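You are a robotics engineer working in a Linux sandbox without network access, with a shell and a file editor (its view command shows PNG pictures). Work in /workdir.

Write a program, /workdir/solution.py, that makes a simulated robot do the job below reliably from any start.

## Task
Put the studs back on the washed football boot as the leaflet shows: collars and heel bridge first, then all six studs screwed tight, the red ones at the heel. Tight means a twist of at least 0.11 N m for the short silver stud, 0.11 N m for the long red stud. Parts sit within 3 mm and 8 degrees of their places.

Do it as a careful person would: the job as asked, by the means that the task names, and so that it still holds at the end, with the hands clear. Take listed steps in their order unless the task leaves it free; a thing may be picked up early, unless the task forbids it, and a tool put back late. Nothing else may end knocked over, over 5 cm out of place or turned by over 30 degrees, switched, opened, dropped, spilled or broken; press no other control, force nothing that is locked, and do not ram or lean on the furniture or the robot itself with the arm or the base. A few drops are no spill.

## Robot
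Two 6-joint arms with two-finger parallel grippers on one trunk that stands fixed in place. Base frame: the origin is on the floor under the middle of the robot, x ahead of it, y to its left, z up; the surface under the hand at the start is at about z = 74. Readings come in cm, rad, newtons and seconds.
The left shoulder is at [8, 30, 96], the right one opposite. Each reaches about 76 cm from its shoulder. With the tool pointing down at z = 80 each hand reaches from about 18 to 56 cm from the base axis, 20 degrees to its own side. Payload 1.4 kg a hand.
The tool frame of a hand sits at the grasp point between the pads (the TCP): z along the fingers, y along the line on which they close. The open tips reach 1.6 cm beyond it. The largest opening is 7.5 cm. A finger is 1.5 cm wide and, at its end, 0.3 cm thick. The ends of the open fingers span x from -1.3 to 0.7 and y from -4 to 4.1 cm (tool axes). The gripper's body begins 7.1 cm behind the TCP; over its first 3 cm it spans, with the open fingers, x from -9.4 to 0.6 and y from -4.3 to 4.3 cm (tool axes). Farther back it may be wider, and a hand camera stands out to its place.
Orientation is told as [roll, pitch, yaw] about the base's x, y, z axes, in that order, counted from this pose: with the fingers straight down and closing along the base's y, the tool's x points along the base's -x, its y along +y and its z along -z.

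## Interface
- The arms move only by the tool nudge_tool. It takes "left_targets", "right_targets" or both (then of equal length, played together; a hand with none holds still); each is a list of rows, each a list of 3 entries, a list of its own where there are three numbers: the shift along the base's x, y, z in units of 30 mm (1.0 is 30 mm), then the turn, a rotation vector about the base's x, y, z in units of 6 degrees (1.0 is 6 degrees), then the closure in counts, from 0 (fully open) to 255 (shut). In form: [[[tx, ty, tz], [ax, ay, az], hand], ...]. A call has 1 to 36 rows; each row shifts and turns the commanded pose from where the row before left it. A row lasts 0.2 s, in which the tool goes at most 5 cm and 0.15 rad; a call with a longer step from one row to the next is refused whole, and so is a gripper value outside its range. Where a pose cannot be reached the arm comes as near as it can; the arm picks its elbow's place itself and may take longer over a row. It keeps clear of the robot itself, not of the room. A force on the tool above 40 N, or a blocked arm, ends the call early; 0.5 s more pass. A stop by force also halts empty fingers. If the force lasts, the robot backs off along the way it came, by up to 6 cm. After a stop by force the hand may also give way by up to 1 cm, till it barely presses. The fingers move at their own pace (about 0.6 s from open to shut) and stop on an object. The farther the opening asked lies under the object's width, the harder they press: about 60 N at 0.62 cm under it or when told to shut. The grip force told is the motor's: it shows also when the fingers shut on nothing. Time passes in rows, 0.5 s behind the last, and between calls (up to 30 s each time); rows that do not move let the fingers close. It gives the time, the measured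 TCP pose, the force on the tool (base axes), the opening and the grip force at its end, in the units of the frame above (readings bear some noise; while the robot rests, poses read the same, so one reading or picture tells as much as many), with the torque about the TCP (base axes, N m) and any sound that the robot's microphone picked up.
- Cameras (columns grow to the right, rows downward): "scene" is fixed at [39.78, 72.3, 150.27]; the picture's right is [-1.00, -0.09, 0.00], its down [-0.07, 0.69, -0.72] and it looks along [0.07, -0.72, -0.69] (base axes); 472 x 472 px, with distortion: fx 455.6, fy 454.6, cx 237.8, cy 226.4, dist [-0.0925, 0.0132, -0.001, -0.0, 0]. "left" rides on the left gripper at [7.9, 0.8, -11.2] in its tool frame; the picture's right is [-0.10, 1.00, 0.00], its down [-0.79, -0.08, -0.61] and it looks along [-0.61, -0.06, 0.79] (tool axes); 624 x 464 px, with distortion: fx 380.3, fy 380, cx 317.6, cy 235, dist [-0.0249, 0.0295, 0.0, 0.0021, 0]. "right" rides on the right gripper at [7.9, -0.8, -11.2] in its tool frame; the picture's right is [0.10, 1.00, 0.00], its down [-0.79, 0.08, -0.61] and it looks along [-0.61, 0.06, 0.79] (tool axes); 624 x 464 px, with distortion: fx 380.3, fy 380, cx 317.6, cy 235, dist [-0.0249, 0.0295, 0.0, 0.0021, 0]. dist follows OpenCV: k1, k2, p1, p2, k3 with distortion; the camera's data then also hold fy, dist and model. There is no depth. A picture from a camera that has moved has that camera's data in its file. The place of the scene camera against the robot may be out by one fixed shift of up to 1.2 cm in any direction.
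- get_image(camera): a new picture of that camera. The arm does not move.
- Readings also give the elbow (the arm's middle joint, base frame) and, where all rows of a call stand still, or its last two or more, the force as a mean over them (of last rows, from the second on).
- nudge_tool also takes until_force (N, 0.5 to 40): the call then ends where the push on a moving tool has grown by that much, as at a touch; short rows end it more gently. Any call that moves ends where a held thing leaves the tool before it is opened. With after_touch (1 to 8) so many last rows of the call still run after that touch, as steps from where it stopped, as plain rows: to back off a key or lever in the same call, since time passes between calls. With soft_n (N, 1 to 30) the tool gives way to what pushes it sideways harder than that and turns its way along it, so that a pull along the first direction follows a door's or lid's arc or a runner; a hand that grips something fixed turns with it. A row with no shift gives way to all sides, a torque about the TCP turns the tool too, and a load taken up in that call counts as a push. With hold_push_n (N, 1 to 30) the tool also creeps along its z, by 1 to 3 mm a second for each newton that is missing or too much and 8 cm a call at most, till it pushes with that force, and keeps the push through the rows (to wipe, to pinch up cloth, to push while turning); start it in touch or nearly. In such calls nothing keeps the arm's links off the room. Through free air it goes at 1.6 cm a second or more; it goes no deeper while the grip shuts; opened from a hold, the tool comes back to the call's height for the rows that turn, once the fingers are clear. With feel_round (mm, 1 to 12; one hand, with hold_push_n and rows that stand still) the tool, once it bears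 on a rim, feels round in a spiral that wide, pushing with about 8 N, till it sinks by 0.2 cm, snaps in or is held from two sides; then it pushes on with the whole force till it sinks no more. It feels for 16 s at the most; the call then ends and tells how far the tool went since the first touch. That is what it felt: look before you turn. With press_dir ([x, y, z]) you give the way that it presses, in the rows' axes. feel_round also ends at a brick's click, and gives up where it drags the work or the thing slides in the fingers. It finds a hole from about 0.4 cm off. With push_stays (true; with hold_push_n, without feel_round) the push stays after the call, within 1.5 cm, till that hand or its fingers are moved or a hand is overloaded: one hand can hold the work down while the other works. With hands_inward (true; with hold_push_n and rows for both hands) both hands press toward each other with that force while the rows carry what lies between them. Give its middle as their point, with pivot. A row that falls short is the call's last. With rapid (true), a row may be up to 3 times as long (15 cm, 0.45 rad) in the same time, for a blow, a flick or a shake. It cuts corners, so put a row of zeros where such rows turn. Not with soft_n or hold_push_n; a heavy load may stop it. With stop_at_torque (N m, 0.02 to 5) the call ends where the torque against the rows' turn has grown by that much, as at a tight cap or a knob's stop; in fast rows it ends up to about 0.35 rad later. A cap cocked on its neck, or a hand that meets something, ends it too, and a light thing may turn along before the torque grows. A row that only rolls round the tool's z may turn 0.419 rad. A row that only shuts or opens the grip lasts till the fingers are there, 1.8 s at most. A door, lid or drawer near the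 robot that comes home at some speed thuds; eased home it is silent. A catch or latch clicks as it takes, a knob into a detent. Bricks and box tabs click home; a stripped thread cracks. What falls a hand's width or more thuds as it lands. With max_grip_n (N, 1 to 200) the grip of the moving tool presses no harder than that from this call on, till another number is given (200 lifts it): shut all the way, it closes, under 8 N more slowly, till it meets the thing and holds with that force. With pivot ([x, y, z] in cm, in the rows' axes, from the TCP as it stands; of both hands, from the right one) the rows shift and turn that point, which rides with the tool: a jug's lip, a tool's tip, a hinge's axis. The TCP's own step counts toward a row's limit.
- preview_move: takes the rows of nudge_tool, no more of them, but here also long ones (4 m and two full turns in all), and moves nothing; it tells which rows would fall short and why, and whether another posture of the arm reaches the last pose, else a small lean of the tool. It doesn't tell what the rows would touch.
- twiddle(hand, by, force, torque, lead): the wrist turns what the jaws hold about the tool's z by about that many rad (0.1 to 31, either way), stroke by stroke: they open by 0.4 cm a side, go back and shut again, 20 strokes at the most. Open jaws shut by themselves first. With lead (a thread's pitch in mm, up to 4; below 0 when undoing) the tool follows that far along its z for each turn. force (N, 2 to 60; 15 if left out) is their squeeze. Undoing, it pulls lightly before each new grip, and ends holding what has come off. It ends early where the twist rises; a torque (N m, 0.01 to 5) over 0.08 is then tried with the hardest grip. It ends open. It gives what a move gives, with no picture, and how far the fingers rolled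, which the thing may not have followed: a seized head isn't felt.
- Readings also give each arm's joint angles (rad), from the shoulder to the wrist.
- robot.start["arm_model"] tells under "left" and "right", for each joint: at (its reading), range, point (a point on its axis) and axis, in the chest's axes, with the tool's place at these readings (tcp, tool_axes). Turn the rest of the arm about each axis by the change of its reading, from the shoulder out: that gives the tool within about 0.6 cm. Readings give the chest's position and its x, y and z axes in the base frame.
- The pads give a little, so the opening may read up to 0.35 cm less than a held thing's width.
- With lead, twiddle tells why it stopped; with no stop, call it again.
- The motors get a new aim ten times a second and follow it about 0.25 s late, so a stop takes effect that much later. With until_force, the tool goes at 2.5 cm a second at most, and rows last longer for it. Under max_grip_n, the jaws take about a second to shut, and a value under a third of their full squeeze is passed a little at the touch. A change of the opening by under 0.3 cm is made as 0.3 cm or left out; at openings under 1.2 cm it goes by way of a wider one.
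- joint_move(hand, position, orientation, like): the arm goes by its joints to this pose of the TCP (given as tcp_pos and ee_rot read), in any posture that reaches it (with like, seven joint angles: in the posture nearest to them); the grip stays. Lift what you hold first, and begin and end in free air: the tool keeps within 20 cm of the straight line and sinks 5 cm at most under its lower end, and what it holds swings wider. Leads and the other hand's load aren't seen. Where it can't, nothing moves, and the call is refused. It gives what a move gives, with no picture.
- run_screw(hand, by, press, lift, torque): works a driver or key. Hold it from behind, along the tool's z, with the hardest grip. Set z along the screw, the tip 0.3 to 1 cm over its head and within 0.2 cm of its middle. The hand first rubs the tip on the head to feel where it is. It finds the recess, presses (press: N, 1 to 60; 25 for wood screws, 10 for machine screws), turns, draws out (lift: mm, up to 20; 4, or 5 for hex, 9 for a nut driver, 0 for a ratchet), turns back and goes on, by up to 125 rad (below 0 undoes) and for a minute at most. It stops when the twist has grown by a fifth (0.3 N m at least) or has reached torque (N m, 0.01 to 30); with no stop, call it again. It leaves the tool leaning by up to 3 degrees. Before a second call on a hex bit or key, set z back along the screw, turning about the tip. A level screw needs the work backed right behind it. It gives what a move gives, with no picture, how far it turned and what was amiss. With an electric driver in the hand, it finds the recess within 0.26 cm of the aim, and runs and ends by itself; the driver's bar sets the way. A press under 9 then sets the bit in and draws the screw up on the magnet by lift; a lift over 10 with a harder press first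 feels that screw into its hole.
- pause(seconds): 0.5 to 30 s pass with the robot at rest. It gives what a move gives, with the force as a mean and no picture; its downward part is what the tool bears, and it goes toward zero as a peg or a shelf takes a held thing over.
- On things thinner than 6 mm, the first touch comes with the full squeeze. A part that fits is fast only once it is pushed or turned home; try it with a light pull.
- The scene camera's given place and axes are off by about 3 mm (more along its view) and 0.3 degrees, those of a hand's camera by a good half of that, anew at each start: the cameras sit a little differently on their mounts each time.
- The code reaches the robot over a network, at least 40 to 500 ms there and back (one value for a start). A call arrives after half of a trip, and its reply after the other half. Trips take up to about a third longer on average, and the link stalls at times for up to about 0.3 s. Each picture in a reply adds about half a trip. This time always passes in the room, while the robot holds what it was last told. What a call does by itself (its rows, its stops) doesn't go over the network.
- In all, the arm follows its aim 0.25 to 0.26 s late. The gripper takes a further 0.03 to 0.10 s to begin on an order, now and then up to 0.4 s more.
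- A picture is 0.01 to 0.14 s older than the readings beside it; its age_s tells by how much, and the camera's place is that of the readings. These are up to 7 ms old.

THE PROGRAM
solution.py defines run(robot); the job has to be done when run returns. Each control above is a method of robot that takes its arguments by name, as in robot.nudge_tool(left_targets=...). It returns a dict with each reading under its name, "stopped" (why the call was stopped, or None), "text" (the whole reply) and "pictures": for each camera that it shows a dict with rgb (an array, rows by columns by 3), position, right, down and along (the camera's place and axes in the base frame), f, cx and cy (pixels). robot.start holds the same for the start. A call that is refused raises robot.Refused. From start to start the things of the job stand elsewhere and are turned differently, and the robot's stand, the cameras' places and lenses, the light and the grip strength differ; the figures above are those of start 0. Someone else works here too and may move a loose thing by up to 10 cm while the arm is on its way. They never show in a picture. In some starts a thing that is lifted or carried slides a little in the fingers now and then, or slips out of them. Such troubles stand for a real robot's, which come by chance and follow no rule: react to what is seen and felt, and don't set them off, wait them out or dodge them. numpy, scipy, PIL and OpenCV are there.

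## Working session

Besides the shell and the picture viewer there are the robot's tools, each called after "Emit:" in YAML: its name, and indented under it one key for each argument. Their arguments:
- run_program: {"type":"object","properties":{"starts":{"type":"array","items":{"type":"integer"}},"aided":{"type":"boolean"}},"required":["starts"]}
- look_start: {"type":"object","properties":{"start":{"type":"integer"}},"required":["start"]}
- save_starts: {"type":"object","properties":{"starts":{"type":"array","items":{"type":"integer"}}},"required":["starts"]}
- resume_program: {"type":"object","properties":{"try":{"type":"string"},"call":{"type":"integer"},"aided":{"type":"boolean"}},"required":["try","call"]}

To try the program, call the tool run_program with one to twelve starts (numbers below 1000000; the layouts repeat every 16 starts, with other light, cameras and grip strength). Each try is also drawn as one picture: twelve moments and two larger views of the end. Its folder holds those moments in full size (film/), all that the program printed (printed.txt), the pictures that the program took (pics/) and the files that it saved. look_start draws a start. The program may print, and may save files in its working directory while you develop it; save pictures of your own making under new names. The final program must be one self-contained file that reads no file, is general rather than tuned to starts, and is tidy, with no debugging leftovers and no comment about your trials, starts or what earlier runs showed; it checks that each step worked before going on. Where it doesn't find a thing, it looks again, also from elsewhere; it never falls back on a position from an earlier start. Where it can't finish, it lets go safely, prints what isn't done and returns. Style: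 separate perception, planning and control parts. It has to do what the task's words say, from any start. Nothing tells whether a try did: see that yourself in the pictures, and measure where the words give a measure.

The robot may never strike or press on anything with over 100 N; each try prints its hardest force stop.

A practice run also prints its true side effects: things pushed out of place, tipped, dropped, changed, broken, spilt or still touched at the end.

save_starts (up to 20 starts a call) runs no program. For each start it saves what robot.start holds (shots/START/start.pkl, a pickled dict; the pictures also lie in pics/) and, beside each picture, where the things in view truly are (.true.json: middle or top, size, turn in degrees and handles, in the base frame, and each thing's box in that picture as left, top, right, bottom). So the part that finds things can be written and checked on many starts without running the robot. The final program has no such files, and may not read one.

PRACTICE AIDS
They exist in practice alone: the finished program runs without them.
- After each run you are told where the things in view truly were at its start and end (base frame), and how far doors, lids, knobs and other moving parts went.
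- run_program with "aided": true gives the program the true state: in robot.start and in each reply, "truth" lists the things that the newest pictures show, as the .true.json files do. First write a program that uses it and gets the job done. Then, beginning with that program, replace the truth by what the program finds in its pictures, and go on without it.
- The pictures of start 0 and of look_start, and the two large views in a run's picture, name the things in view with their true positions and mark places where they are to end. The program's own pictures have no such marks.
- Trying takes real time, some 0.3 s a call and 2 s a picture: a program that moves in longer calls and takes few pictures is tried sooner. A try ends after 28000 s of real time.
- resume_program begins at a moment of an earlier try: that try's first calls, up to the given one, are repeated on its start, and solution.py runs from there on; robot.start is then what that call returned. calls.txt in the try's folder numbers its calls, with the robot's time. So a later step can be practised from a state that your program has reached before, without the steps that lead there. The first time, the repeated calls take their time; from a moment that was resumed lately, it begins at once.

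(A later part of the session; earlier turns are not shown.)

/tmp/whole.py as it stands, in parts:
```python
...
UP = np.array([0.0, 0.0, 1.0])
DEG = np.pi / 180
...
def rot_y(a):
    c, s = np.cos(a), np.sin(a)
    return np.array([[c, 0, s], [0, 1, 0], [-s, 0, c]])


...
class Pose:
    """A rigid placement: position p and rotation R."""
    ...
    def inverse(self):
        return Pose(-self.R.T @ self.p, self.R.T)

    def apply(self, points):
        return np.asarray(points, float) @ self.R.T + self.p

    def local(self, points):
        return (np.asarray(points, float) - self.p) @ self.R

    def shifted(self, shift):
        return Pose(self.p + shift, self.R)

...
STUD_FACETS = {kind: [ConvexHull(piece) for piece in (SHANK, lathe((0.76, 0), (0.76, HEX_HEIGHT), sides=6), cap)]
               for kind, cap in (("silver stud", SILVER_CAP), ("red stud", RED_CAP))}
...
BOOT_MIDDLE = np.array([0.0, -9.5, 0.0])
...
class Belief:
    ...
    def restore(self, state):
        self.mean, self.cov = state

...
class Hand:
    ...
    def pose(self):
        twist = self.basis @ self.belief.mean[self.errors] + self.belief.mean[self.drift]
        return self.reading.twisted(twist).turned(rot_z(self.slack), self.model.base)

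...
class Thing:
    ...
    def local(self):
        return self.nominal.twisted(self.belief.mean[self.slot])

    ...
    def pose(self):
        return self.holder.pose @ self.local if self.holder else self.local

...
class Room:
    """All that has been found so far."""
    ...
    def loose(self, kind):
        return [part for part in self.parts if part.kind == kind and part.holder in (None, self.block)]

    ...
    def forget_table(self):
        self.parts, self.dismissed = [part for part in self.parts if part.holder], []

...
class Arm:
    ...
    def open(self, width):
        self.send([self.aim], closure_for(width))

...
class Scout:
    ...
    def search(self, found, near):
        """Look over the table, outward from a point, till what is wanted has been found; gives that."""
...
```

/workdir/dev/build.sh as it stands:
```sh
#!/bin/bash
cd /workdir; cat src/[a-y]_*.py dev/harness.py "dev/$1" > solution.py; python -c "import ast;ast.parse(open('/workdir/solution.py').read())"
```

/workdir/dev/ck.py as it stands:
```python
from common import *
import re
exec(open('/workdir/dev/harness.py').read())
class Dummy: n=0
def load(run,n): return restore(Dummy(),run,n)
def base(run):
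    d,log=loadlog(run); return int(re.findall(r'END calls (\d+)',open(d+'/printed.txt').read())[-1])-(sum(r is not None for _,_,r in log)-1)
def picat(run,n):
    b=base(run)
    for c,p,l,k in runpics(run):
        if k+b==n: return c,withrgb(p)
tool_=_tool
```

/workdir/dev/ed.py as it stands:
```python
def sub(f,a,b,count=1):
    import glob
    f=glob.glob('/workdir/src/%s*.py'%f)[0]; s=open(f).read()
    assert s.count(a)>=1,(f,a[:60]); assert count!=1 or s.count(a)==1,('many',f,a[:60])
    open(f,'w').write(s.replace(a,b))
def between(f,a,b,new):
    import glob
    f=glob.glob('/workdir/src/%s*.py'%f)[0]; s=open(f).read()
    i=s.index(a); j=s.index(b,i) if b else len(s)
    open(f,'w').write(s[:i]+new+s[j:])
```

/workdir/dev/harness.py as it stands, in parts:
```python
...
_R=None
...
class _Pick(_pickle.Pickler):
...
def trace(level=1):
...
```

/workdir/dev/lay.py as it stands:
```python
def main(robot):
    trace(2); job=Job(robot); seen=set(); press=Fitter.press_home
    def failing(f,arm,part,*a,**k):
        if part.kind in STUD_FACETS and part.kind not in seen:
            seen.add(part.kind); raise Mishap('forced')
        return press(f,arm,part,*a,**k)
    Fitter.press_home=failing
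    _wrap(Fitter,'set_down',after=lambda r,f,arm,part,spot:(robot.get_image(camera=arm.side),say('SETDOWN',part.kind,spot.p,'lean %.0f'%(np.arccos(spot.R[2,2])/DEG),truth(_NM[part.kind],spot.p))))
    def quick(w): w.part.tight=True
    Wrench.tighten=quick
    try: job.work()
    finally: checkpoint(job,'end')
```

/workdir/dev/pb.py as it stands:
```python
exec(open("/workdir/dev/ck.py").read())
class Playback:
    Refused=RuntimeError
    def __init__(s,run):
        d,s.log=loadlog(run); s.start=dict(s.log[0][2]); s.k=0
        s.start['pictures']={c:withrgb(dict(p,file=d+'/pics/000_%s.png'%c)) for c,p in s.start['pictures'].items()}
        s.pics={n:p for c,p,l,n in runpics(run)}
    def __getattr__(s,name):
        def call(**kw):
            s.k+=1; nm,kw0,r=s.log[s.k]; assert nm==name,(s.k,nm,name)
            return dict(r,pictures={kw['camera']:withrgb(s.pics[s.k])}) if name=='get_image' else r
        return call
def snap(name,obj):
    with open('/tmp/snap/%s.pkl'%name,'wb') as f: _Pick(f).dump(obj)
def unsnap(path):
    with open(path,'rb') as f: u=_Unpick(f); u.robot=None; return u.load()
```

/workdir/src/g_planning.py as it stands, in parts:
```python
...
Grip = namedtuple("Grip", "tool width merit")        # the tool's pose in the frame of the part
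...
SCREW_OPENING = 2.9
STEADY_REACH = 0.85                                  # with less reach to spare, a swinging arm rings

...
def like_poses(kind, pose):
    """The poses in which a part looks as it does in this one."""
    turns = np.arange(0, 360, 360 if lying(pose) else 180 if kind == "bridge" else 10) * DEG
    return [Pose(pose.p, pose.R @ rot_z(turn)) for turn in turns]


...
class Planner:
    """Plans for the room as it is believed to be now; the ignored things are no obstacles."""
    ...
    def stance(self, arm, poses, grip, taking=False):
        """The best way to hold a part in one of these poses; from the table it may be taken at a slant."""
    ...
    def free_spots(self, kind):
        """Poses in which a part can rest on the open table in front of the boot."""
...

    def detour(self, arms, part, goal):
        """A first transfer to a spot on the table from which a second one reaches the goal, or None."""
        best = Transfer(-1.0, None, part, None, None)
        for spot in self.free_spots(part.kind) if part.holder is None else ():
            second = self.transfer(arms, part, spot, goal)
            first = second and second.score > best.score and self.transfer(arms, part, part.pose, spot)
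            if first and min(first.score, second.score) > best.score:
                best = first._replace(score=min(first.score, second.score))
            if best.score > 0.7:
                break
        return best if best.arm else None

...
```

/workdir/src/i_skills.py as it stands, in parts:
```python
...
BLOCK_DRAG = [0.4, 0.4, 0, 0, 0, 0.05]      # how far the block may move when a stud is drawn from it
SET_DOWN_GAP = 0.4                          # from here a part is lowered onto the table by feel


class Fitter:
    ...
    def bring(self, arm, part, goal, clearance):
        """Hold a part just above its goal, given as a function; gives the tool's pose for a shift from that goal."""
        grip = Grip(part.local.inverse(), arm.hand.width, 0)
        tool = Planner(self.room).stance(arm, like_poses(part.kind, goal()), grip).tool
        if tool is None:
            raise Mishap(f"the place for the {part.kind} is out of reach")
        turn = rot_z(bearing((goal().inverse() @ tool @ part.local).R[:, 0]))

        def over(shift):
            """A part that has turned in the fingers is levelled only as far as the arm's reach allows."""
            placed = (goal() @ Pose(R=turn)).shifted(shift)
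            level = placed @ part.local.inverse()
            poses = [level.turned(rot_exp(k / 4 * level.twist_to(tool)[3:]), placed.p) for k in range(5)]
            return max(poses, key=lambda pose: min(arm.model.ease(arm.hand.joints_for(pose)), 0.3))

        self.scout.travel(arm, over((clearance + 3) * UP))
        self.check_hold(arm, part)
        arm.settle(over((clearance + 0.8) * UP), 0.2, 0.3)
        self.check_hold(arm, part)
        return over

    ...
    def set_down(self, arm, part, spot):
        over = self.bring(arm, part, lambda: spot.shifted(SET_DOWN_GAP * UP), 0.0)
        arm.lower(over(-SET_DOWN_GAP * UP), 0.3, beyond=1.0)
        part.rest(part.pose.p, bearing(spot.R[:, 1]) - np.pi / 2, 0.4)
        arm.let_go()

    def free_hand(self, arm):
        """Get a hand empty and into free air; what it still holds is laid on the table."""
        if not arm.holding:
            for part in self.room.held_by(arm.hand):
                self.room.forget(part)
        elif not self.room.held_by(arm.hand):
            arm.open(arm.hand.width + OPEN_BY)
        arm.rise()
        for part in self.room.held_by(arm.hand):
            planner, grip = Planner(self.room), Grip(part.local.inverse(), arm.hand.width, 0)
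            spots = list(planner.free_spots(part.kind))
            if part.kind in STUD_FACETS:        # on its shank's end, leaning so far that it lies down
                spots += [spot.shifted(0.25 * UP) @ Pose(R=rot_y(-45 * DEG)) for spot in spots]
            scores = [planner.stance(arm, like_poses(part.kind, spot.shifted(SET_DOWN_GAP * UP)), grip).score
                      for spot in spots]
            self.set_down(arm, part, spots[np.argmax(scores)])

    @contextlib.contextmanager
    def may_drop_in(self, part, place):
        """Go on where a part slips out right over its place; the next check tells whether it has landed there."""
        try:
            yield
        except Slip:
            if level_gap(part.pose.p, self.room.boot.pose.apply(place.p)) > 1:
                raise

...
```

```bash
cd /workdir/runs; grep -B7 -m1 'MISHAP the left hand is empty' 027_start104/trace.txt | cut -c1-150; echo; grep -n 'MISHAP' 044_start246/trace.txt | cut -c1-150 | head -4; awk '$1>=955 && $1<=990' 044_start246/trace.txt | cut -c1-150 | head -30; cd ../dev; python - <<'EOF'
import pickle
L=pickle.load(open('/workdir/runs/044_start246/log.pkl','rb'))
for i,(n,kw,r) in enumerate(L):
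    if i>960 and i<1050 and r and r.get('truth'):
        print(i,[(t['centre'],t['tilt']) for t in r['truth'] if 'red' in t['name']])
EOF
```

```text
200  refit True bridge [73.58 21.12 74.  ] h-234
203  fit br0.84 br0.76 br1.00
203  refit True bridge [73.58 21.15 74.  ] h-234
205  shut l p [71.66 23.14 75.54] lag [ 0.04 -0.16  0.12] F [-14.5   0.7   1.8] w 1.99
206 took 1.99 [-0.09  0.   -0.14]
206  route l 3 [32.03  2.53 78.84] y30 t50
207  STOP stopped in row 4 (left hand): the held thing left the tool; the comman l p [65.39 24.25 85.19] lag [0. 0. 0.] F [ 0.9 -0.1  0.3] w 0.0
208 MISHAP the left hand is empty  

401:970 MISHAP the left hand is empty  
418:1000 MISHAP the red stud does not stand in its socket  
474:1035 MISHAP no red stud is to be seen within reach  
529:1072 MISHAP no red stud is to be seen within reach  
958  fit re0.87 | co1.00 | br0.82 br0.74 | co1.00 | co0.90 | co1.00
958  agree 0.19
958  fit re0.74
960  fit re0.87 | co1.00 | br0.94 br0.70 | co1.00 | co0.94 | co1.00
960  agree 0.56
967 lowered [0.54 0.11 0.26] l p [36.93 39.33 93.26] lag [0.54 0.3  0.94] F [1.3 0.3 2.8] w 0.99
968  fit re0.75 | co1.00 | br0.91 br0.77 | co1.00 | co1.00 | co1.00
968  agree 0.32
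968  fit re0.83
969  STOP stopped in row 4 (left hand): the held thing left the tool; the comman l p [36.91 39.07 92.62] lag [0. 0. 0.] F [ 0.4  0.4 -0.5] w 0.0
970 MISHAP the left hand is empty  
971 started ([35.7, 38.8, 91.7], 37.0, 8)
971 sweep left 0.94 [ 33.    76.49 -43.51]
971  route l 2 [36.53 39.44 95.79] y-44 t33
974  fit re0.77 | br0.83 br0.87 | co1.00 | co0.95 | co1.00
976  fit re0.74 | br0.85 br0.63
978  fit br0.89 br0.64
980  shut l p [36.7  38.65 92.15] lag [-0.03  0.05 -0.01] F [-0.2  0.2 -0.2] w 0.0
982  fit br0.69 br1.00
983  shut l p [36.73 38.65 92.15] lag [-0.02 -0.03  0.  ] F [-2.9  0.4 -0.8] w 0.0
985  fit br0.77 br1.00
988  shut l p [36.78 38.57 92.67] lag [-0.01 -0.05 -0.02] F [-0.8 -0.2  0.5] w 0.0
990  fit br0.89 br0.69
961 [([39.0, 41.6, 90.6], 0), ([35.4, 38.7, 92.5], 5)]
962 [([39.0, 41.6, 90.6], 0), ([35.3, 38.6, 92.1], 5)]
963 [([39.0, 41.6, 90.6], 0), ([35.4, 38.7, 92.0], 5)]
964 [([39.0, 41.6, 90.6], 0), ([35.4, 38.7, 91.7], 5)]
965 [([39.0, 41.6, 90.6], 0), ([35.5, 38.7, 91.7], 5)]
966 [([39.0, 41.6, 90.6], 0), ([35.6, 38.7, 91.7], 7)]
967 [([39.0, 41.6, 90.6], 0), ([35.7, 38.8, 91.7], 8)]
968 [([39.0, 41.6, 90.6], 0), ([35.7, 38.8, 91.7], 8)]
969 [([39.0, 41.6, 90.6], 0), ([-13.6, 15.9, 7.8], 96)]
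970 [([39.0, 41.6, 90.6], 0), ([-48.6, 21.7, 1.0], 67)]
971 [([39.0, 41.6, 90.6], 0), ([-49.6, 23.0, 0.7], 90)]
972 [([39.0, 41.6, 90.6], 0), ([-49.6, 23.0, 0.7], 90)]
973 [([39.0, 41.6, 90.6], 0), ([-49.6, 23.0, 0.7], 90)]
974 [([39.0, 41.6, 90.6], 0), ([-49.6, 23.0, 0.7], 90)]
975 [([39.0, 41.6, 90.6], 0), ([-49.6, 23.0, 0.7], 90)]
976 [([39.0, 41.6, 90.6], 0), ([-49.6, 23.0, 0.7], 90)]
977 [([39.0, 41.6, 90.6], 0), ([-49.6, 23.0, 0.7], 90)]
978 [([39.0, 41.6, 90.6], 0), ([-49.6, 23.0, 0.7], 90)]
979 [([39.0, 41.6, 90.6], 0), ([-49.6, 23.0, 0.7], 90)]
980 [([39.0, 41.6, 90.6], 0), ([-49.6, 23.0, 0.7], 90)]
981 [([39.0, 41.6, 90.6], 0), ([-49.6, 23.0, 0.7], 90)]
982 [([39.0, 41.6, 90.6], 0), ([-49.6, 23.0, 0.7], 90)]
983 [([39.0, 41.6, 90.6], 0), ([-49.6, 23.0, 0.7], 90)]
984 [([39.0, 41.6, 90.6], 0), ([-49.6, 23.0, 0.7], 90)]
985 [([39.0, 41.6, 90.6], 0), ([-49.6, 23.0, 0.7], 90)]
986 [([39.0, 41.6, 90.6], 0), ([-49.6, 23.0, 0.7], 90)]
987 [([39.0, 41.6, 90.6], 0), ([-49.6, 23.0, 0.7], 90)]
988 [([39.0, 41.6, 90.6], 0), ([-49.6, 23.0, 0.7], 90)]
989 [([39.0, 41.6, 90.6], 0), ([-49.6, 23.0, 0.7], 90)]
990 [([39.0, 41.6, 90.6], 0), ([-49.6, 23.0, 0.7], 90)]
991 [([39.0, 41.6, 90.6], 0), ([-49.6, 23.0, 0.7], 90)]
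992 [([39.0, 41.6, 90.6], 0), ([-49.6, 23.0, 0.7], 90)]
993 [([39.0, 41.6, 90.6], 0), ([-49.6, 23.0, 0.7], 90)]
994 [([39.0, 41.6, 90.6], 0), ([-49.6, 23.0, 0.7], 90)]
995 [([39.0, 41.6, 90.6], 0), ([-49.6, 23.0, 0.7], 90)]
996 [([39.0, 41.6, 90.6], 0), ([-49.6, 23.0, 0.7], 90)]
997 [([39.0, 41.6, 90.6], 0), ([-49.6, 23.0, 0.7], 90)]
998 [([39.0, 41.6, 90.6], 0), ([-49.6, 23.0, 0.7], 90)]
999 [([39.0, 41.6, 90.6], 0), ([-49.6, 23.0, 0.7], 90)]
1000 [([39.0, 41.6, 90.6], 0), ([-49.6, 23.0, 0.7], 90)]
1001 [([39.0, 41.6, 90.6], 0), ([-49.6, 23.0, 0.7], 90)]
1002 [([39.0, 41.6, 90.6], 0), ([-49.6, 23.0, 0.7], 90)]
1003 [([39.0, 41.6, 90.6], 0)]
1004 [([39.0, 41.6, 90.6], 0)]
1005 [([39.0, 41.6, 90.6], 0)]
1006 [([39.0, 41.6, 90.6], 0)]
1007 [([39.0, 41.6, 90.6], 0)]
1008 [([39.0, 41.6, 90.6], 0)]
1009 [([39.0, 41.6, 90.6], 0)]
1010 [([39.0, 41.6, 90.6], 0)]
1011 [([39.0, 41.6, 90.6], 0)]
1012 [([39.0, 41.6, 90.6], 0)]
1013 [([39.0, 41.6, 90.6], 0)]
1014 [([39.0, 41.6, 90.6], 0)]
1015 [([39.0, 41.6, 90.6], 0)]
1016 [([39.0, 41.6, 90.6], 0)]
1017 [([39.0, 41.6, 90.6], 0)]
1018 [([39.0, 41.6, 90.6], 0)]
1019 [([39.0, 41.6, 90.6], 0)]
1020 [([39.0, 41.6, 90.6], 0)]
1021 [([39.0, 41.6, 90.6], 0)]
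1022 [([39.0, 41.6, 90.6], 0)]
1023 [([39.0, 41.6, 90.6], 0)]
1024 [([39.0, 41.6, 90.6], 0)]
1025 [([39.0, 41.6, 90.6], 0)]
1026 [([39.0, 41.6, 90.6], 0)]
1027 [([39.0, 41.6, 90.6], 0)]
1028 [([39.0, 41.6, 90.6], 0)]
1029 [([39.0, 41.6, 90.6], 0)]
1030 [([39.0, 41.6, 90.6], 0)]
1031 [([39.0, 41.6, 90.6], 0)]
1032 [([39.0, 41.6, 90.6], 0)]
1033 [([39.0, 41.6, 90.6], 0)]
1034 [([39.0, 41.6, 90.6], 0)]
1035 [([39.0, 41.6, 90.6], 0)]
1036 [([39.0, 41.6, 90.6], 0)]
1037 [([39.0, 41.6, 90.6], 0)]
1038 [([39.0, 41.6, 90.6], 0)]
1039 [([39.0, 41.6, 90.6], 0)]
1040 [([39.0, 41.6, 90.6], 0)]
1041 [([39.0, 41.6, 90.6], 0)]
1042 [([39.0, 41.6, 90.6], 0)]
1043 [([39.0, 41.6, 90.6], 0)]
1044 [([39.0, 41.6, 90.6], 0)]
1045 [([39.0, 41.6, 90.6], 0)]
1046 [([39.0, 41.6, 90.6], 0)]
1047 [([39.0, 41.6, 90.6], 0)]
1048 [([39.0, 41.6, 90.6], 0)]
1049 [([39.0, 41.6, 90.6], 0)]
```

```bash
cd /workdir/dev; awk '$1>=935 && $1<=957' ../runs/044_start246/trace.txt | cut -c1-150 | tail -8; python steps.py 044_246 953-969 | cut -c1-170 | grep -v get_image; diff <(sed -n '/^class Fitter/,/^class Wrench/p' ../runs/044_start246/solution.py) <(sed -n '/^class Fitter/,/^class Wrench/p' /tmp/src_046/i_skills.py) | head -50
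```

```text
941  route l 2 [65.68 15.83 81.32] y-10 t40
944  fit wo0.94 | re1.00
944  refit True red stud [66.31 15.73 75.99] h20
947  fit wo0.67 | re1.00
947  refit True red stud [66.32 15.73 75.99] h20
953  shut l p [65.79 15.76 77.96] lag [0.56 0.05 1.05] F [-3.9  1.2  1.2] w 1.3
954 took 1.25 [0.18 0.   0.03]
954  route l 3 [36.37 39.   96.48] y15 t40
953 l 1 cmd [0. 0. 0.] moved [ 0.   -0.03  0.08] lag [0.55 0.15 1.05] rotlag [-0.5 -2.3 -0.3] F [-4.   0.5  1.2] w 1.3 
954 l 5 cmd [-0.  -0.   2.5] moved [-0.75  0.01  1.01] lag [-0.2   0.15 -0.44] rotlag [-0.3 -0.2 -0.3] F [-0.5 -1.1 -0.9] w 1.25 
955 l 4 cmd [-0.55 -4.84  1.56] moved [-0.53 -4.86  1.61] lag [-0.19  0.13 -0.39] rotlag [-0.4 -0.3 -0.4] F [ 5.6 -0.  -0.9] w 1.25 
956 l 24 cmd [-19.37  33.58  31.48] moved [-19.27  33.48  32.07] lag [-0.02  0.1   0.2 ] rotlag [-0.5 -1.  -0.4] F [ 1.2 -0.2  0.7] w 1.25 
957 l 5 cmd [ -0.   0. -16.] moved [ -0.07  -0.01 -16.14] lag [-0.08  0.08  0.06] rotlag [-0.5 -0.5 -0.4] F [3.2 0.2 1.7] w 1.25 
959 l 4 cmd [ 0.18  0.04 -1.95] moved [ 0.09  0.01 -1.79] lag [-0.17  0.05  0.22] rotlag [-0.3 -0.9 -0.4] F [ 0.1 -1.3  1. ] w 1.25 
961 l 2 cmd [ 0.03  0.03 -0.58] moved [ 0.06 -0.01 -0.55] lag [-0.14  0.02  0.25] rotlag [-0.2 -1.  -0.4] F [2.8 0.8 1. ] w 1.25 
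962 l 1 cmd [-0.02  0.02 -0.25] moved [-0.07  0.08 -0.38] lag [-0.19  0.08  0.12] rotlag [-0.3 -0.5 -0.3] F [-3.7 -1.5 -2.9] w 1.25 
963 l 1 cmd [-0.    0.   -0.25] moved [ 0.09 -0.01 -0.07] lag [-0.1   0.07  0.3 ] rotlag [-0.2 -0.6 -0.3] F [-0.6  0.2  0.9] w 1.25 
964 l 1 cmd [ 0.   -0.   -0.25] moved [ 0.01  0.02 -0.3 ] lag [-0.09  0.09  0.25] rotlag [-0.2 -0.5 -0.3] F [-0.6 -0.5  0. ] w 1.25 
965 l 1 cmd [ 0.    0.   -0.25] moved [ 0.08 -0.   -0.02] lag [-0.01  0.09  0.48] rotlag [-0.2 -0.8 -0.3] F [-0.9  1.1  1.6] w 1.25 
966 l 1 cmd [-0.08  0.   -0.25] moved [ 0.2   0.06 -0.05] lag [0.27 0.15 0.68] rotlag [-0.2 -1.6 -0.2] F [0.7 0.7 3.7] w 1.25 
967 l 1 cmd [-0.08 -0.   -0.25] moved [0.25 0.01 0.01] lag [0.6  0.15 0.94] rotlag [-0.  -2.5 -0.3] F [ 1.3 -0.   2.8] w 0.99 
969 l 14 cmd [-0. -0. -0.] moved [-0.13 -0.17 -0.62] lag [ 0.47 -0.02  0.32] rotlag [-0.6 -1.2 -0.6] F [ 0.5  0.3 -0.5] w 0.0 stopped in row 4 (left hand): the held thing
22a23,24
>         if part.holder:
>             self.rig.belief.loosen(part.holder.slot, BLOCK_DRAG)
```

```bash
cd /workdir/dev; cat > /tmp/e.py <<'EOF'
from ed import *
between('i_', '''            planner, grip = Planner(self.room), Grip(part.local.inverse(), arm.hand.width, 0)
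            spots = list''', '''    @contextlib''', '''            grip = Grip(part.local.inverse(), arm.hand.width, 0)
            self.set_down(arm, part, Planner(self.room).spot_for(arm, part.kind, grip))

''')
sub('g_', '''    def detour(self''', '''    def spot_for(self, arm, kind, grip):
        """The best spot for a held part; a stud that can't be laid flat is left leaning, so that it lies down."""
        choices = [(spot.shifted(0.25 * (slope > 0) * UP) @ Pose(R=rot_y(-slope * DEG)), 0.012 * slope)
                   for spot in self.free_spots(kind) for slope in ((0, 25, 45) if kind in STUD_FACETS else (0,))]
        scores = [self.stance(arm, like_poses(kind, spot.shifted(SET_DOWN_GAP * UP)), grip).score for spot, _ in choices]
        return max(zip(choices, scores), key=lambda it: it[1] * (1 - it[0][1]))[0][0]

    def detour(self''')
sub('i_', '''SET_DOWN_GAP = 0.4                          # from here a part is lowered onto the table by feel
''', '')
sub('g_', '''STEADY_REACH = 0.85 ''', '''SET_DOWN_GAP = 0.4                                   # from here a part is lowered onto the table by feel
STEADY_REACH = 0.85 ''')
between('g_', '''        choices = [(spot.shifted(0.25''', '''    def detour(self''', '''        def score(choice):
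            spot, slope = choice
            return self.stance(arm, like_poses(kind, spot.shifted(SET_DOWN_GAP * UP)), grip).score * (1 - slope / 60)

        choices = [(spot.shifted(slope / 180 * UP) @ Pose(R=rot_y(-slope * DEG)), slope)
                   for spot in self.free_spots(kind) for slope in ((0, 25, 45) if kind in STUD_FACETS else (0,))]
        return max(choices, key=score)[0]

''')
EOF
PYTHONPATH=.:$PYTHONPATH python /tmp/e.py; ./build.sh lay.py; sed -n '/def free_hand/,/@contextlib/p' ../src/i_skills.py; sed -n '/def spot_for/,/def detour/p' ../src/g_planning.py
```

```text
    def free_hand(self, arm):
        """Get a hand empty and into free air; what it still holds is laid on the table."""
        if not arm.holding:
            for part in self.room.held_by(arm.hand):
                self.room.forget(part)
        elif not self.room.held_by(arm.hand):
            arm.open(arm.hand.width + OPEN_BY)
        arm.rise()
        for part in self.room.held_by(arm.hand):
            grip = Grip(part.local.inverse(), arm.hand.width, 0)
            self.set_down(arm, part, Planner(self.room).spot_for(arm, part.kind, grip))

    @contextlib.contextmanager
    def spot_for(self, arm, kind, grip):
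        """The best spot for a held part; a stud that can't be laid flat is left leaning, so that it lies down."""
        def score(choice):
            spot, slope = choice
            return self.stance(arm, like_poses(kind, spot.shifted(SET_DOWN_GAP * UP)), grip).score * (1 - slope / 60)

        choices = [(spot.shifted(slope / 180 * UP) @ Pose(R=rot_y(-slope * DEG)), slope)
                   for spot in self.free_spots(kind) for slope in ((0, 25, 45) if kind in STUD_FACETS else (0,))]
        return max(choices, key=score)[0]

    def detour(self, arms, part, goal):
```

Emit:
run_program:
  starts: [320,322,323,324,326,327]
  aided: true

```text
start 320: the program ran to its end; ended at 700 s after 583 calls; force stops 0; side effects: none; picture: runs/050_start320/film.png
truly, at the start (base frame, cm): yellow stud collar middle [52.4, 26.4, 74.5], turned 75.0 degrees; yellow stud collar middle [57.7, 38.1, 74.5], turned 165.0 degrees; yellow stud collar middle [44.5, 16.1, 74.5], turned 145.0 degrees; yellow stud collar middle [62.6, 16.6, 74.5], turned -84.0 degrees; white heel bridge middle [73.0, 19.2, 74.5], turned 116.0 degrees; short silver stud middle [42.3, -24.1, 76.0], turned -95.0 degrees; short silver stud middle [41.8, -28.7, 76.0], turned -78.0 degrees; short silver stud middle [46.7, -24.5, 76.0], turned -61.0 degrees; short silver stud middle [46.3, -29.1, 76.0], turned -44.0 degrees; long red stud middle [51.2, -25.0, 76.3], turned -27.0 degrees; long red stud middle [50.8, -29.5, 76.3], turned -10.0 degrees; stud block middle [46.5, -26.8, 75.0], turned -95.0 degrees
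truly, at the end (base frame, cm): yellow stud collar middle [53.0, -12.0, 89.8], turned 38.0 degrees; yellow stud collar middle [51.6, -6.0, 89.8], turned 121.0 degrees; yellow stud collar middle [57.4, -12.0, 89.8], turned 114.0 degrees; yellow stud collar middle [57.9, -6.0, 89.8], turned -101.0 degrees; white heel bridge middle [54.9, 6.8, 89.8], turned 90.0 degrees; short silver stud middle [53.0, -12.0, 90.8], turned -160.0 degrees; short silver stud middle [51.6, -6.0, 90.8], turned -121.0 degrees; short silver stud middle [57.4, -12.0, 90.8], turned -75.0 degrees; short silver stud middle [57.9, -6.0, 90.8], turned -75.0 degrees; long red stud middle [53.0, 6.8, 91.1], turned -95.0 degrees; long red stud middle [57.0, 6.8, 91.1], turned 1.0 degrees; stud block middle [46.1, -27.1, 75.0], turned -95.0 degrees
Trouble: forced.
Trouble: forced.
END calls 583 time 699.8 cpu 50

start 322: the program ran to its end; ended at 1233 s after 777 calls; force stops 0; side effects: none; picture: runs/050_start322/film.png
truly, at the start (base frame, cm): yellow stud collar middle [38.8, 19.6, 74.5], turned -72.0 degrees; yellow stud collar middle [53.8, 29.1, 74.5], turned 114.0 degrees; yellow stud collar middle [43.4, 12.7, 74.5], turned 93.0 degrees; yellow stud collar middle [43.8, 31.0, 74.5], turned 57.0 degrees; white heel bridge middle [75.6, 27.8, 74.5], turned 127.0 degrees; short silver stud middle [39.5, -23.7, 76.0], turned -68.0 degrees; short silver stud middle [41.3, -27.9, 76.0], turned -51.0 degrees; short silver stud middle [43.7, -22.0, 76.0], turned -34.0 degrees; short silver stud middle [45.4, -26.2, 76.0], turned -17.0 degrees; long red stud middle [47.9, -20.3, 76.3], turned 0.0 degrees; long red stud middle [49.6, -24.6, 76.3], turned 17.0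 degrees; stud block middle [44.6, -24.1, 75.0], turned -68.0 degrees; leaflet middle [72.0, -2.7, 87.3], turned -86.0 degrees
truly, at the end (base frame, cm): yellow stud collar middle [52.8, -1.0, 89.8], turned -89.0 degrees; yellow stud collar middle [48.1, -7.0, 89.8], turned 77.0 degrees; yellow stud collar middle [52.4, -7.0, 89.8], turned 61.0 degrees; yellow stud collar middle [46.6, -1.0, 89.8], turned -18.0 degrees; white heel bridge middle [50.0, 11.8, 89.8], turned 90.0 degrees; short silver stud middle [46.6, -1.0, 90.8], turned -115.0 degrees; short silver stud middle [52.4, -7.0, 90.8], turned -90.0 degrees; short silver stud middle [52.8, -1.0, 90.8], turned -60.0 degrees; short silver stud middle [48.0, -7.0, 90.8], turned -90.0 degrees; long red stud middle [52.0, 11.8, 91.1], turned 26.0 degrees; long red stud middle [48.0, 11.8, 91.1], turned -68.0 degrees; stud block middle [44.1, -24.1, 75.0], turned -68.0 degrees
Trouble: the collar is not where it was.
Trouble: forced.
Trouble: forced.
Trouble: no red stud is to be seen within reach.
Trouble: no red stud is to be seen within reach.
END calls 777 time 1233.3 cpu 88

start 323: the program ran to its end; ended at 602 s after 496 calls; force stops 0; side effects: none; picture: runs/050_start323/film.png
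truly, at the start (base frame, cm): yellow stud collar middle [34.0, -16.4, 74.5], turned -95.0 degrees; yellow stud collar middle [45.8, -10.2, 74.5], turned 93.0 degrees; yellow stud collar middle [62.0, -13.3, 74.5], turned 42.0 degrees; yellow stud collar middle [58.6, 2.3, 74.5], turned -158.0 degrees; white heel bridge middle [51.0, -4.9, 74.5], turned -99.0 degrees; short silver stud middle [48.8, -43.9, 76.0], turned -106.0 degrees; short silver stud middle [47.5, -48.4, 76.0], turned -89.0 degrees; short silver stud middle [53.1, -45.2, 76.0], turned -72.0 degrees; short silver stud middle [51.8, -49.6, 76.0], turned -55.0 degrees; long red stud middle [57.4, -46.5, 76.3], turned -38.0 degrees; long red stud middle [56.1, -50.9, 76.3], turned -21.0 degrees; stud block middle [52.5, -47.4, 75.0], turned -106.0 degrees
truly, at the end (base frame, cm): yellow stud collar middle [52.4, -37.1, 89.8], turned -129.0 degrees; yellow stud collar middle [46.6, -31.0, 89.8], turned 120.0 degrees; yellow stud collar middle [52.8, -31.0, 89.8], turned 64.0 degrees; yellow stud collar middle [48.0, -37.0, 89.8], turned 160.0 degrees; white heel bridge middle [49.9, -18.2, 89.8], turned -90.0 degrees; short silver stud middle [52.8, -31.0, 90.8], turned 119.0 degrees; short silver stud middle [46.6, -31.0, 90.8], turned -119.0 degrees; short silver stud middle [48.0, -37.0, 90.8], turned 171.0 degrees; short silver stud middle [52.4, -37.0, 90.8], turned -130.0 degrees; long red stud middle [52.0, -18.2, 91.1], turned -110.0 degrees; long red stud middle [48.0, -18.2, 91.1], turned -19.0 degrees; stud block middle [51.8, -47.0, 75.0], turned -108.0 degrees
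Trouble: forced.
Trouble: forced.
END calls 496 time 602.2 cpu 46

start 324: the program ran to its end; ended at 986 s after 723 calls; force stops 0; side effects: none; picture: runs/050_start324/film.png
truly, at the start (base frame, cm): yellow stud collar middle [47.4, 27.5, 74.5], turned -7.0 degrees; yellow stud collar middle [47.4, 41.1, 74.5], turned 165.0 degrees; yellow stud collar middle [51.7, 31.7, 74.5], turned -17.0 degrees; white heel bridge middle [65.3, 30.9, 74.5], turned 5.0 degrees; short silver stud middle [35.9, -18.5, 76.0], turned -71.0 degrees; short silver stud middle [37.4, -22.9, 76.0], turned -54.0 degrees; short silver stud middle [40.2, -17.1, 76.0], turned -37.0 degrees; short silver stud middle [41.7, -21.4, 76.0], turned -20.0 degrees; long red stud middle [44.4, -15.6, 76.3], turned -3.0 degrees; long red stud middle [45.9, -19.9, 76.3], turned 14.0 degrees; stud block middle [40.9, -19.2, 75.0], turned -71.0 degrees; leaflet middle [77.8, -7.2, 87.3], turned -86.0 degrees
truly, at the end (base frame, cm): yellow stud collar middle [52.4, -7.0, 89.8], turned -55.0 degrees; yellow stud collar middle [48.1, -7.0, 89.8], turned 121.0 degrees; yellow stud collar middle [46.6, -1.0, 89.8], turned 45.0 degrees; yellow stud collar middle [52.9, -1.0, 89.8], turned -50.0 degrees; white heel bridge middle [50.0, 11.8, 89.8], turned -90.0 degrees; short silver stud middle [46.7, -1.0, 90.8], turned 177.0 degrees; short silver stud middle [52.8, -1.0, 90.8], turned -68.0 degrees; short silver stud middle [52.4, -7.0, 90.8], turned -90.0 degrees; short silver stud middle [48.0, -7.0, 90.8], turned -31.0 degrees; long red stud middle [48.0, 11.8, 91.1], turned -86.0 degrees; long red stud middle [52.0, 11.8, 91.1], turned -21.0 degrees; stud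 block middle [40.5, -19.2, 75.0], turned -69.0 degrees
Trouble: forced.
Trouble: forced.
Trouble: no red stud is to be seen within reach.
Trouble: no red stud is to be seen within reach.
Trouble: no red stud is to be seen within reach.
END calls 723 time 986.3 cpu 79

start 326: the program ran to its end; ended at 762 s after 625 calls; force stops 0; side effects: none; picture: runs/050_start326/film.png
truly, at the start (base frame, cm): yellow stud collar middle [19.6, 41.0, 74.5], turned 69.0 degrees; yellow stud collar middle [42.5, 50.3, 74.5], turned -122.0 degrees; yellow stud collar middle [33.2, 63.3, 74.5], turned -70.0 degrees; white heel bridge middle [29.9, 46.2, 74.5], turned -156.0 degrees; short silver stud middle [55.7, 16.3, 76.0], turned -69.0 degrees; short silver stud middle [57.3, 12.0, 76.0], turned -52.0 degrees; short silver stud middle [59.9, 17.9, 76.0], turned -35.0 degrees; short silver stud middle [61.5, 13.6, 76.0], turned -18.0 degrees; long red stud middle [64.1, 19.5, 76.3], turned -1.0 degrees; long red stud middle [65.7, 15.2, 76.3], turned 16.0 degrees; stud block middle [60.7, 15.7, 75.0], turned -69.0 degrees; leaflet middle [56.7, 59.0, 87.3], turned -42.0 degrees
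truly, at the end (base frame, cm): yellow stud collar middle [44.3, 28.8, 89.8], turned -9.0 degrees; yellow stud collar middle [49.5, 25.5, 89.8], turned -29.0 degrees; yellow stud collar middle [48.7, 33.2, 89.8], turned -115.0 degrees; yellow stud collar middle [52.6, 28.6, 89.8], turned -127.0 degrees; white heel bridge middle [37.6, 40.1, 89.8], turned -45.0 degrees; short silver stud middle [48.7, 33.1, 90.8], turned -116.0 degrees; short silver stud middle [44.3, 28.7, 90.8], turned -34.0 degrees; short silver stud middle [49.5, 25.5, 90.8], turned -125.0 degrees; short silver stud middle [52.6, 28.6, 90.8], turned -65.0 degrees; long red stud middle [36.2, 38.7, 91.1], turned -5.0 degrees; long red stud middle [39.0, 41.6, 91.1], turned -46.0 degrees; leaflet middle [56.7, 59.0, 87.3], turned -42.0 degrees
Trouble: the collar is not where it was.
Trouble: forced.
Trouble: forced.
END calls 625 time 761.7 cpu 54

start 327: the program ran to its end; ended at 721 s after 563 calls; force stops 0; side effects: none; picture: runs/050_start327/film.png
truly, at the start (base frame, cm): yellow stud collar middle [35.1, 13.7, 74.5], turned 6.0 degrees; yellow stud collar middle [43.5, 17.8, 74.5], turned -135.0 degrees; yellow stud collar middle [51.5, 9.0, 74.5], turned -157.0 degrees; yellow stud collar middle [37.5, 19.4, 74.5], turned -68.0 degrees; white heel bridge middle [62.3, 16.4, 74.5], turned -170.0 degrees; short silver stud middle [43.4, -38.6, 76.0], turned -59.0 degrees; short silver stud middle [45.7, -42.6, 76.0], turned -42.0 degrees; short silver stud middle [47.2, -36.4, 76.0], turned -25.0 degrees; long red stud middle [51.1, -34.1, 76.3], turned 9.0 degrees; long red stud middle [53.5, -38.0, 76.3], turned 26.0 degrees; stud block middle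 [48.4, -38.3, 75.0], turned -59.0 degrees; leaflet middle [74.2, -10.6, 87.3], turned -100.0 degrees
truly, at the end (base frame, cm): yellow stud collar middle [52.4, -17.0, 89.8], turned -32.0 degrees; yellow stud collar middle [48.1, -17.0, 89.8], turned -167.0 degrees; yellow stud collar middle [46.6, -11.0, 89.8], turned -123.0 degrees; yellow stud collar middle [52.8, -11.0, 89.8], turned -109.0 degrees; white heel bridge middle [49.9, 1.8, 89.8], turned -90.0 degrees; short silver stud middle [52.4, -17.0, 90.8], turned -101.0 degrees; short silver stud middle [46.6, -11.0, 90.8], turned -126.0 degrees; short silver stud middle [52.8, -11.0, 90.8], turned -100.0 degrees; short silver stud middle [48.0, -17.0, 90.8], turned -40.0 degrees; long red stud middle [48.0, 1.8, 91.1], turned -20.0 degrees; long red stud middle [52.0, 1.8, 91.1], turned -6.0 degrees; stud block middle [47.7, -38.0, 75.0], turned -60.0 degrees
Trouble: forced.
Trouble: forced.
END calls 563 time 721.4 cpu 44
```

```bash
cd /workdir/runs; for t in 050*/trace.txt; do grep -h SETDOWN $t | sed "s/^/${t:9:3} /" | cut -c1-130; done; for s in 322 324; do echo == $s; awk '/SETDOWN red/{f=1} f' 050_start$s/trace.txt | grep 'refit\|MISHAP\|choose\|took' | cut -c1-130 | head -14; done
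```

```text
320 191 SETDOWN bridge [40.37 -2.26 74.  ] lean 0 ([40.7, -2.6, 74.5], 59.0, 0)
320 277 SETDOWN silver stud [ 28.19 -14.54  74.81] lean 65 ([27.7, -14.1, 74.7], -60.0, 90)
320 483 SETDOWN red stud [28.3  -2.59 74.81] lean 65 ([27.9, -1.7, 74.7], -38.0, 90)
322 209 SETDOWN bridge [34.5  -9.02 74.  ] lean 0 ([35.5, -9.4, 74.5], 58.0, 0)
322 287 SETDOWN silver stud [22.48 -9.23 74.81] lean 65 ([22.6, -8.9, 74.7], -30.0, 90)
322 557 SETDOWN red stud [22.52 -9.34 74.81] lean 65 ([22.6, -9.0, 74.7], -39.0, 90)
323 220 SETDOWN silver stud [ 22.89 -38.75  74.81] lean 65 ([23.3, -38.7, 74.7], -121.0, 90)
323 419 SETDOWN red stud [ 22.9  -38.7   74.81] lean 65 ([23.2, -39.7, 74.7], 66.0, 90)
324 193 SETDOWN bridge [34.72 14.7  74.  ] lean 0 ([36.1, 14.4, 74.5], -30.0, 0)
324 276 SETDOWN silver stud [22.42 -9.41 74.81] lean 65 ([23.0, -8.8, 74.7], -31.0, 90)
324 492 SETDOWN red stud [22.41  2.54 74.81] lean 65 ([23.1, 3.4, 74.7], -39.0, 90)
326 171 SETDOWN collar [33.68 23.58 74.  ] lean 0 ([33.0, 23.3, 74.5], -30.0, 0)
326 241 SETDOWN bridge [33.84 23.51 74.  ] lean 0 ([33.9, 23.1, 74.5], -46.0, 0)
326 323 SETDOWN silver stud [29.24 19.53 74.81] lean 65 ([28.8, 18.5, 74.7], -119.0, 90)
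326 537 SETDOWN red stud [29.28 19.52 74.81] lean 65 ([29.4, 18.2, 74.7], 70.0, 90)
327 186 SETDOWN bridge [34.23 -7.22 74.  ] lean 0 ([35.6, -6.7, 74.5], -75.0, 0)
327 271 SETDOWN silver stud [ 21.77 -19.31  74.81] lean 65 ([22.3, -19.2, 74.7], -59.0, 90)
327 468 SETDOWN red stud [ 21.76 -19.28  74.81] lean 65 ([22.8, -18.9, 74.7], -60.0, 90)
== 322
559 choose 0.95 left red stud [ 47.56 -20.1   76.  ] grip [ 46.85 -20.38  77.77] y22 t45 to [51.64 12.06 90.81]
562  refit True red stud [ 47.43 -20.1   76.  ] h22
562 choose 0.95 right red stud [ 47.43 -20.1   76.  ] grip [ 46.73 -20.39  77.78] y22 t45 to [51.62 12.08 90.79]
566  refit True red stud [ 47.41 -20.09  76.  ] h22
569  refit True red stud [ 47.4  -20.06  76.  ] h22
572 took 1.3 [-0.07  0.   -0.01]
643 MISHAP no red stud is to be seen within reach  
693 MISHAP no red stud is to be seen within reach  
703 choose 0.63 left red stud [22.77 -9.   74.67] grip [23.07 -8.73 75.78] y-137 t45 to [34.55  3.42 74.67]
706  refit True red stud [22.27 -9.4  74.67] h59
708  refit True red stud [22.16 -9.33 74.67] h47
708 choose 0.73 right red stud [22.16 -9.33 74.67] grip [22.97 -8.47 75.81] y47 t-26 to [47.5  12.12 90.79]
712  refit True red stud [22.08 -9.02 74.67] h51
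715  refit True red stud [22.08 -8.99 74.67] h51
== 324
495 choose 0.97 left red stud [ 45.25 -20.    75.99] grip [ 44.65 -20.2   77.82] y19 t40 to [51.6  11.82 90.92]
498  refit True red stud [ 45.23 -20.04  75.98] h19
498 choose 0.95 left red stud [ 45.23 -20.04  75.98] grip [ 44.51 -20.29  77.76] y19 t45 to [51.55 11.86 90.85]
501  refit True red stud [ 45.17 -20.12  75.98] h19
505  refit True red stud [ 45.16 -20.14  75.98] h19
512 took 1.29 [ 0.16  0.   -0.06]
580 MISHAP no red stud is to be seen within reach  
623 MISHAP no red stud is to be seen within reach  
667 MISHAP no red stud is to be seen within reach  
672 choose 0.78 right red stud [22.68  3.63 74.67] grip [22.88  4.37 75.85] y75 t-10 to [47.39 11.91 90.7 ]
674  refit True red stud [22.34  3.49 74.67] h51
676  refit True red stud [22.36  3.47 74.67] h55
676 choose 0.59 right red stud [22.36  3.47 74.67] grip [22.92  4.27 75.85] y55 t-18 to [47.41 11.93 90.7 ]
680  refit True red stud [22.14  3.37 74.67] h51
```

```bash
cd /workdir/runs; for s in 322 324; do echo == $s; awk '/SETDOWN red/{f=1} f' 050_start$s/trace.txt | grep 'study' | sed 's/study.*\] \[\(.*\)$/\1/' | cut -c1-90 | awk '{k=$0; sub(/^[0-9]+ /,"",k); if (k!=p) print; p=k}' | head -20; done
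```

```text
== 322
559 ('red', 48, -20)]
599 ]
703 ('red', 23, -9)]
== 324
495 ('red', 45, -20)]
538 ]
672 ('red', 23, 4)]
```

```bash
cd /workdir/runs; awk '$1>=598 && $1<=703' 050_start322/trace.txt | grep 'route\|study' | cut -c1-70 | grep route | awk '{print $1,$3,$5,$6,$7,$8,$9,$10}' | head -22 | tr '\n' ';'; cd ../dev; cat mm.py | head -20; python mm.py 3 0.9 050_322:599-599 050_322:703-703 050_324:672-672
```

```text
599 l [33.78 12.4 91. ] y-31 t10;601 l [33.22 -1.52 89.36] y-48 t20 ;603 l [23. 11.88 92.12] y-45 t-0 ;605 l [44.2 26.87 89.36] y-4 t20 ;607 l [25.07 -1.26 91. ] y-82 t10;609 l [33.02 26.89 91. ] y-5 t10;611 l [ 17.47 46.38 100. ] y55;612 r [ 44.24 -26.84 89.31] y4 t20;614 r [ 33.05 -26.86 90.94] y5 t10;616 r [ 17.47 -46.38 100. ] y-55;617 l [53.61 26.94 84.75] y-3 t40 ;619 l [23.29 23.76 92.12] y32 t-0 ;621 l [ 17.47 46.38 100. ] y55;622 r [ 53.66 -26.91 84.72] y3 t40;624 r [ 23.16 -30.06 92.06] y48 t-0;626 r [ 17.47 -46.38 100. ] y-55;627 l [44.94 41.09 89.36] y17 t20 ;629 l [34.02 41.14 91. ] y23 t10;631 l [51.26 39.96 91.06] y13 t30 ;633 l [ 17.47 46.38 100. ] y55;634 r [ 44.98 -41.08 89.31] y-17 t20;636 r [ 17.47 -46.38 100. ] y-55;import sys,glob,os,numpy as np,cv2
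# usage: mm.py cols scale run:n[,n|a-b] ...   (env CROP)
cols,scale=int(sys.argv[1]),float(sys.argv[2]); ims=[]
for arg in sys.argv[3:]:
    run,ns=arg.split(':'); d=(glob.glob('/workdir/runs/%s'%run.replace('_','_start')) or glob.glob('/workdir/runs/%s*'%run))[0]; files=sorted(glob.glob(d+'/fit_*.jpg'))
    for a in ns.split(','):
        lo,hi=(map(int,a.split('-')) if '-' in a else (int(a),int(a)))
        for f in files:
            if lo<=int(f[-8:-4])<=hi:
                im=cv2.imread(f)
                if os.environ.get('CROP'): x0,y0,x1,y1=map(int,os.environ['CROP'].split(',')); im=im[y0:y1,x0:x1]
                im=cv2.resize(im,None,fx=scale,fy=scale,interpolation=cv2.INTER_AREA if scale<1 else cv2.INTER_CUBIC); cv2.putText(im,run[4:]+':'+str(int(f[-8:-4])),(4,18),0,.55,(0,255,255),2); ims.append(im)
h=max(i.shape[0] for i in ims);w=max(i.shape[1] for i in ims); M=np.zeros(((len(ims)+cols-1)//cols*h,cols*w,3),np.uint8)
for k,i in enumerate(ims): M[k//cols*h:k//cols*h+i.shape[0],k%cols*w:k%cols*w+i.shape[1]]=i
cv2.imwrite('/workdir/pics/m.png',M)
```

View /workdir/pics/m.png

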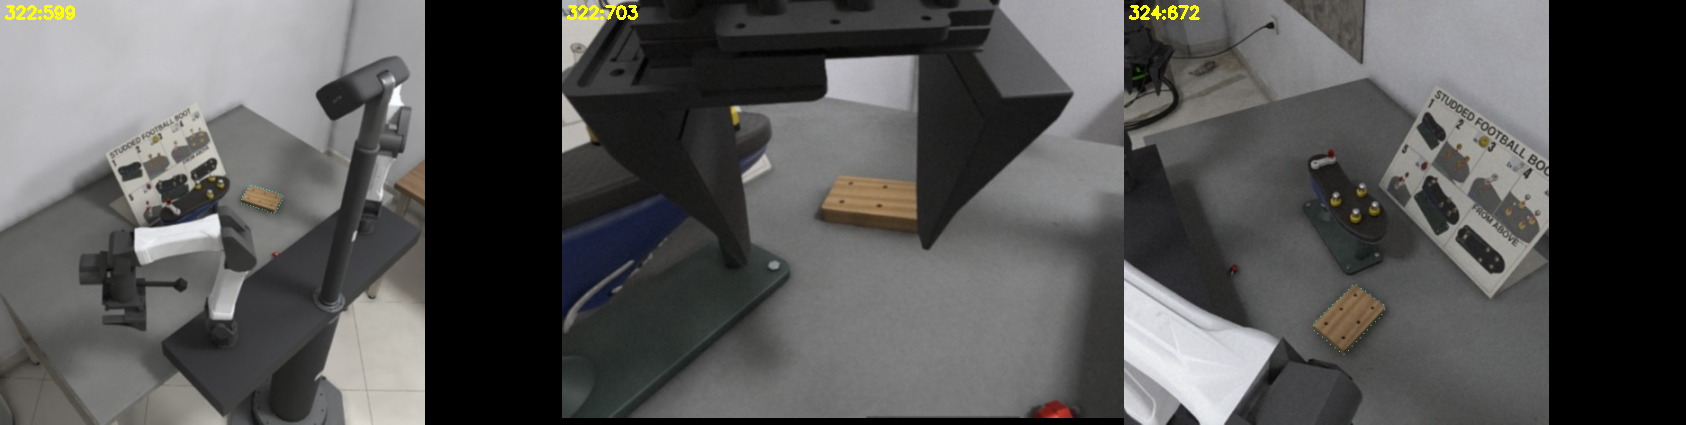

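```bash
cd /workdir/dev; ls ../runs/050_start322/pics | grep -v json | awk -F_ '$1>=598 && $1<=612' | tr '\n' ' '; grep -n '' ../runs/050_start322/calls.txt | sed -n '606,611p' | cut -c1-120; cat um.py | head -20; cat t68.py | head -30
```

```text
608_right.png 610_scene.png 606:606 910.2 s nudge_tool
607:607 910.5 s get_image
608:608 914.2 s nudge_tool
609:609 914.5 s get_image
610:610 917.9 s nudge_tool
611:611 918.2 s get_image
import sys,glob,os,numpy as np,cv2
# usage: um.py cols scale run:n[,n|a-b] ...   (raw pictures; env CROP)
cols,scale=int(sys.argv[1]),float(sys.argv[2]); ims=[]
for arg in sys.argv[3:]:
    run,ns=arg.split(':'); d=glob.glob('/workdir/runs/%s*'%run.replace('_','_start'))[0]
    files=sorted(glob.glob(d+'/pics/*.png'),key=lambda p:int(os.path.basename(p).split('_')[0]))
    for a in ns.split(','):
        lo,hi=(map(int,a.split('-')) if '-' in a else (int(a),int(a)))
        for f in files:
            n=os.path.basename(f)[:-4]
            if lo<=int(n.split('_')[0])<=hi:
                im=cv2.imread(f)
                if 'scene' not in n: im=im[::-1,::-1].copy()
                if os.environ.get('CROP'): x0,y0,x1,y1=map(int,os.environ['CROP'].split(',')); im=im[y0:y1,x0:x1]
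                im=cv2.resize(im,None,fx=scale,fy=scale,interpolation=cv2.INTER_AREA if scale<1 else cv2.INTER_CUBIC); cv2.putText(im,n,(4,18),0,.55,(0,255,255),2); ims.append(im)
h=max(i.shape[0] for i in ims);w=max(i.shape[1] for i in ims); M=np.zeros(((len(ims)+cols-1)//cols*h,cols*w,3),np.uint8)
for k,i in enumerate(ims): M[k//cols*h:k//cols*h+i.shape[0],k%cols*w:k%cols*w+i.shape[1]]=i
cv2.imwrite('/workdir/pics/m.png',M)
exec(open("/workdir/dev/pb.py").read())
run=sys.argv[1]; R=Log(Playback(run)); lo,hi=map(int,sys.argv[2].split('-'))
def hook(arm,pose,*a,**k):
    if R.n>hi: sys.exit()
    if R.n>=lo:
        q=arm.hand.joints_for(pose); held=arm.rig.room.held_by(arm.hand)
        print(R.n,'settle to',_tool(pose),'now',_tool(arm.hand.pose),'q',q,'spare %.2f'%arm.model.spare_reach(q),'ease %.2f'%arm.model.ease(q),held and (held[0].local.p,np.degrees(rot_log(held[0].pose.R@rot_z(-bearing(held[0].pose.R[:,0]))))))
_wrap(Arm,'settle',before=hook)
def hk(r,p,arm,poses,grip,*a,**k):
    if lo<=R.n<=hi and r.tool is not None: print(R.n,'stance %.2f'%r.score,_tool(r.tool),'spare %.2f'%arm.model.spare_reach(arm.hand.joints_for(r.tool)))
_wrap(Planner,'stance',after=hk)
Job(R).work()
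```

```bash
cd /workdir/dev; ls ../runs/050_start322/pics | grep -v json | wc -l; cat pb.py | head -40
```

```text
200
exec(open("/workdir/dev/ck.py").read())
class Playback:
    Refused=RuntimeError
    def __init__(s,run):
        d,s.log=loadlog(run); s.start=dict(s.log[0][2]); s.k=0
        s.start['pictures']={c:withrgb(dict(p,file=d+'/pics/000_%s.png'%c)) for c,p in s.start['pictures'].items()}
        s.pics={n:p for c,p,l,n in runpics(run)}
    def __getattr__(s,name):
        def call(**kw):
            s.k+=1; nm,kw0,r=s.log[s.k]; assert nm==name,(s.k,nm,name)
            return dict(r,pictures={kw['camera']:withrgb(s.pics[s.k])}) if name=='get_image' else r
        return call
def snap(name,obj):
    with open('/tmp/snap/%s.pkl'%name,'wb') as f: _Pick(f).dump(obj)
def unsnap(path):
    with open(path,'rb') as f: u=_Unpick(f); u.robot=None; return u.load()
```

```bash
cd /workdir/dev; ls ../runs/050_start322/ck_* | tr '\n' ' ' | sed 's/..\/runs\/050_start322\///g'; cat > _r.py <<'EOF'
RUN,CALL='050_322',598
def main(robot):
    trace(2); job=restore(robot,RUN,CALL)
    study=Room.study
    def st(room,view):
        with open('snap_%d.pkl'%_R.n,'wb') as f: _Pick(f).dump((room,view))
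        study(room,view)
    Room.study=st
    job.room.forget_table()
    job.scout.search(lambda: job.room.loose('red stud'), job.room.boot.pose.apply(BOOT_MIDDLE))
EOF
./build.sh _r.py
```

```text
ck_133.pkl ck_181.pkl ck_20.pkl ck_241.pkl ck_290.pkl ck_323.pkl ck_357.pkl ck_402.pkl ck_519.pkl ck_54.pkl ck_559.pkl ck_596.pkl ck_648.pkl ck_698.pkl ck_777.pkl ck_86.pkl ck_94.pkl 
```

```bash
cd /workdir/dev; sed -i "s/'050_322',598/'050_322',596/" _r.py; ./build.sh _r.py
```

```text
(no output)
```

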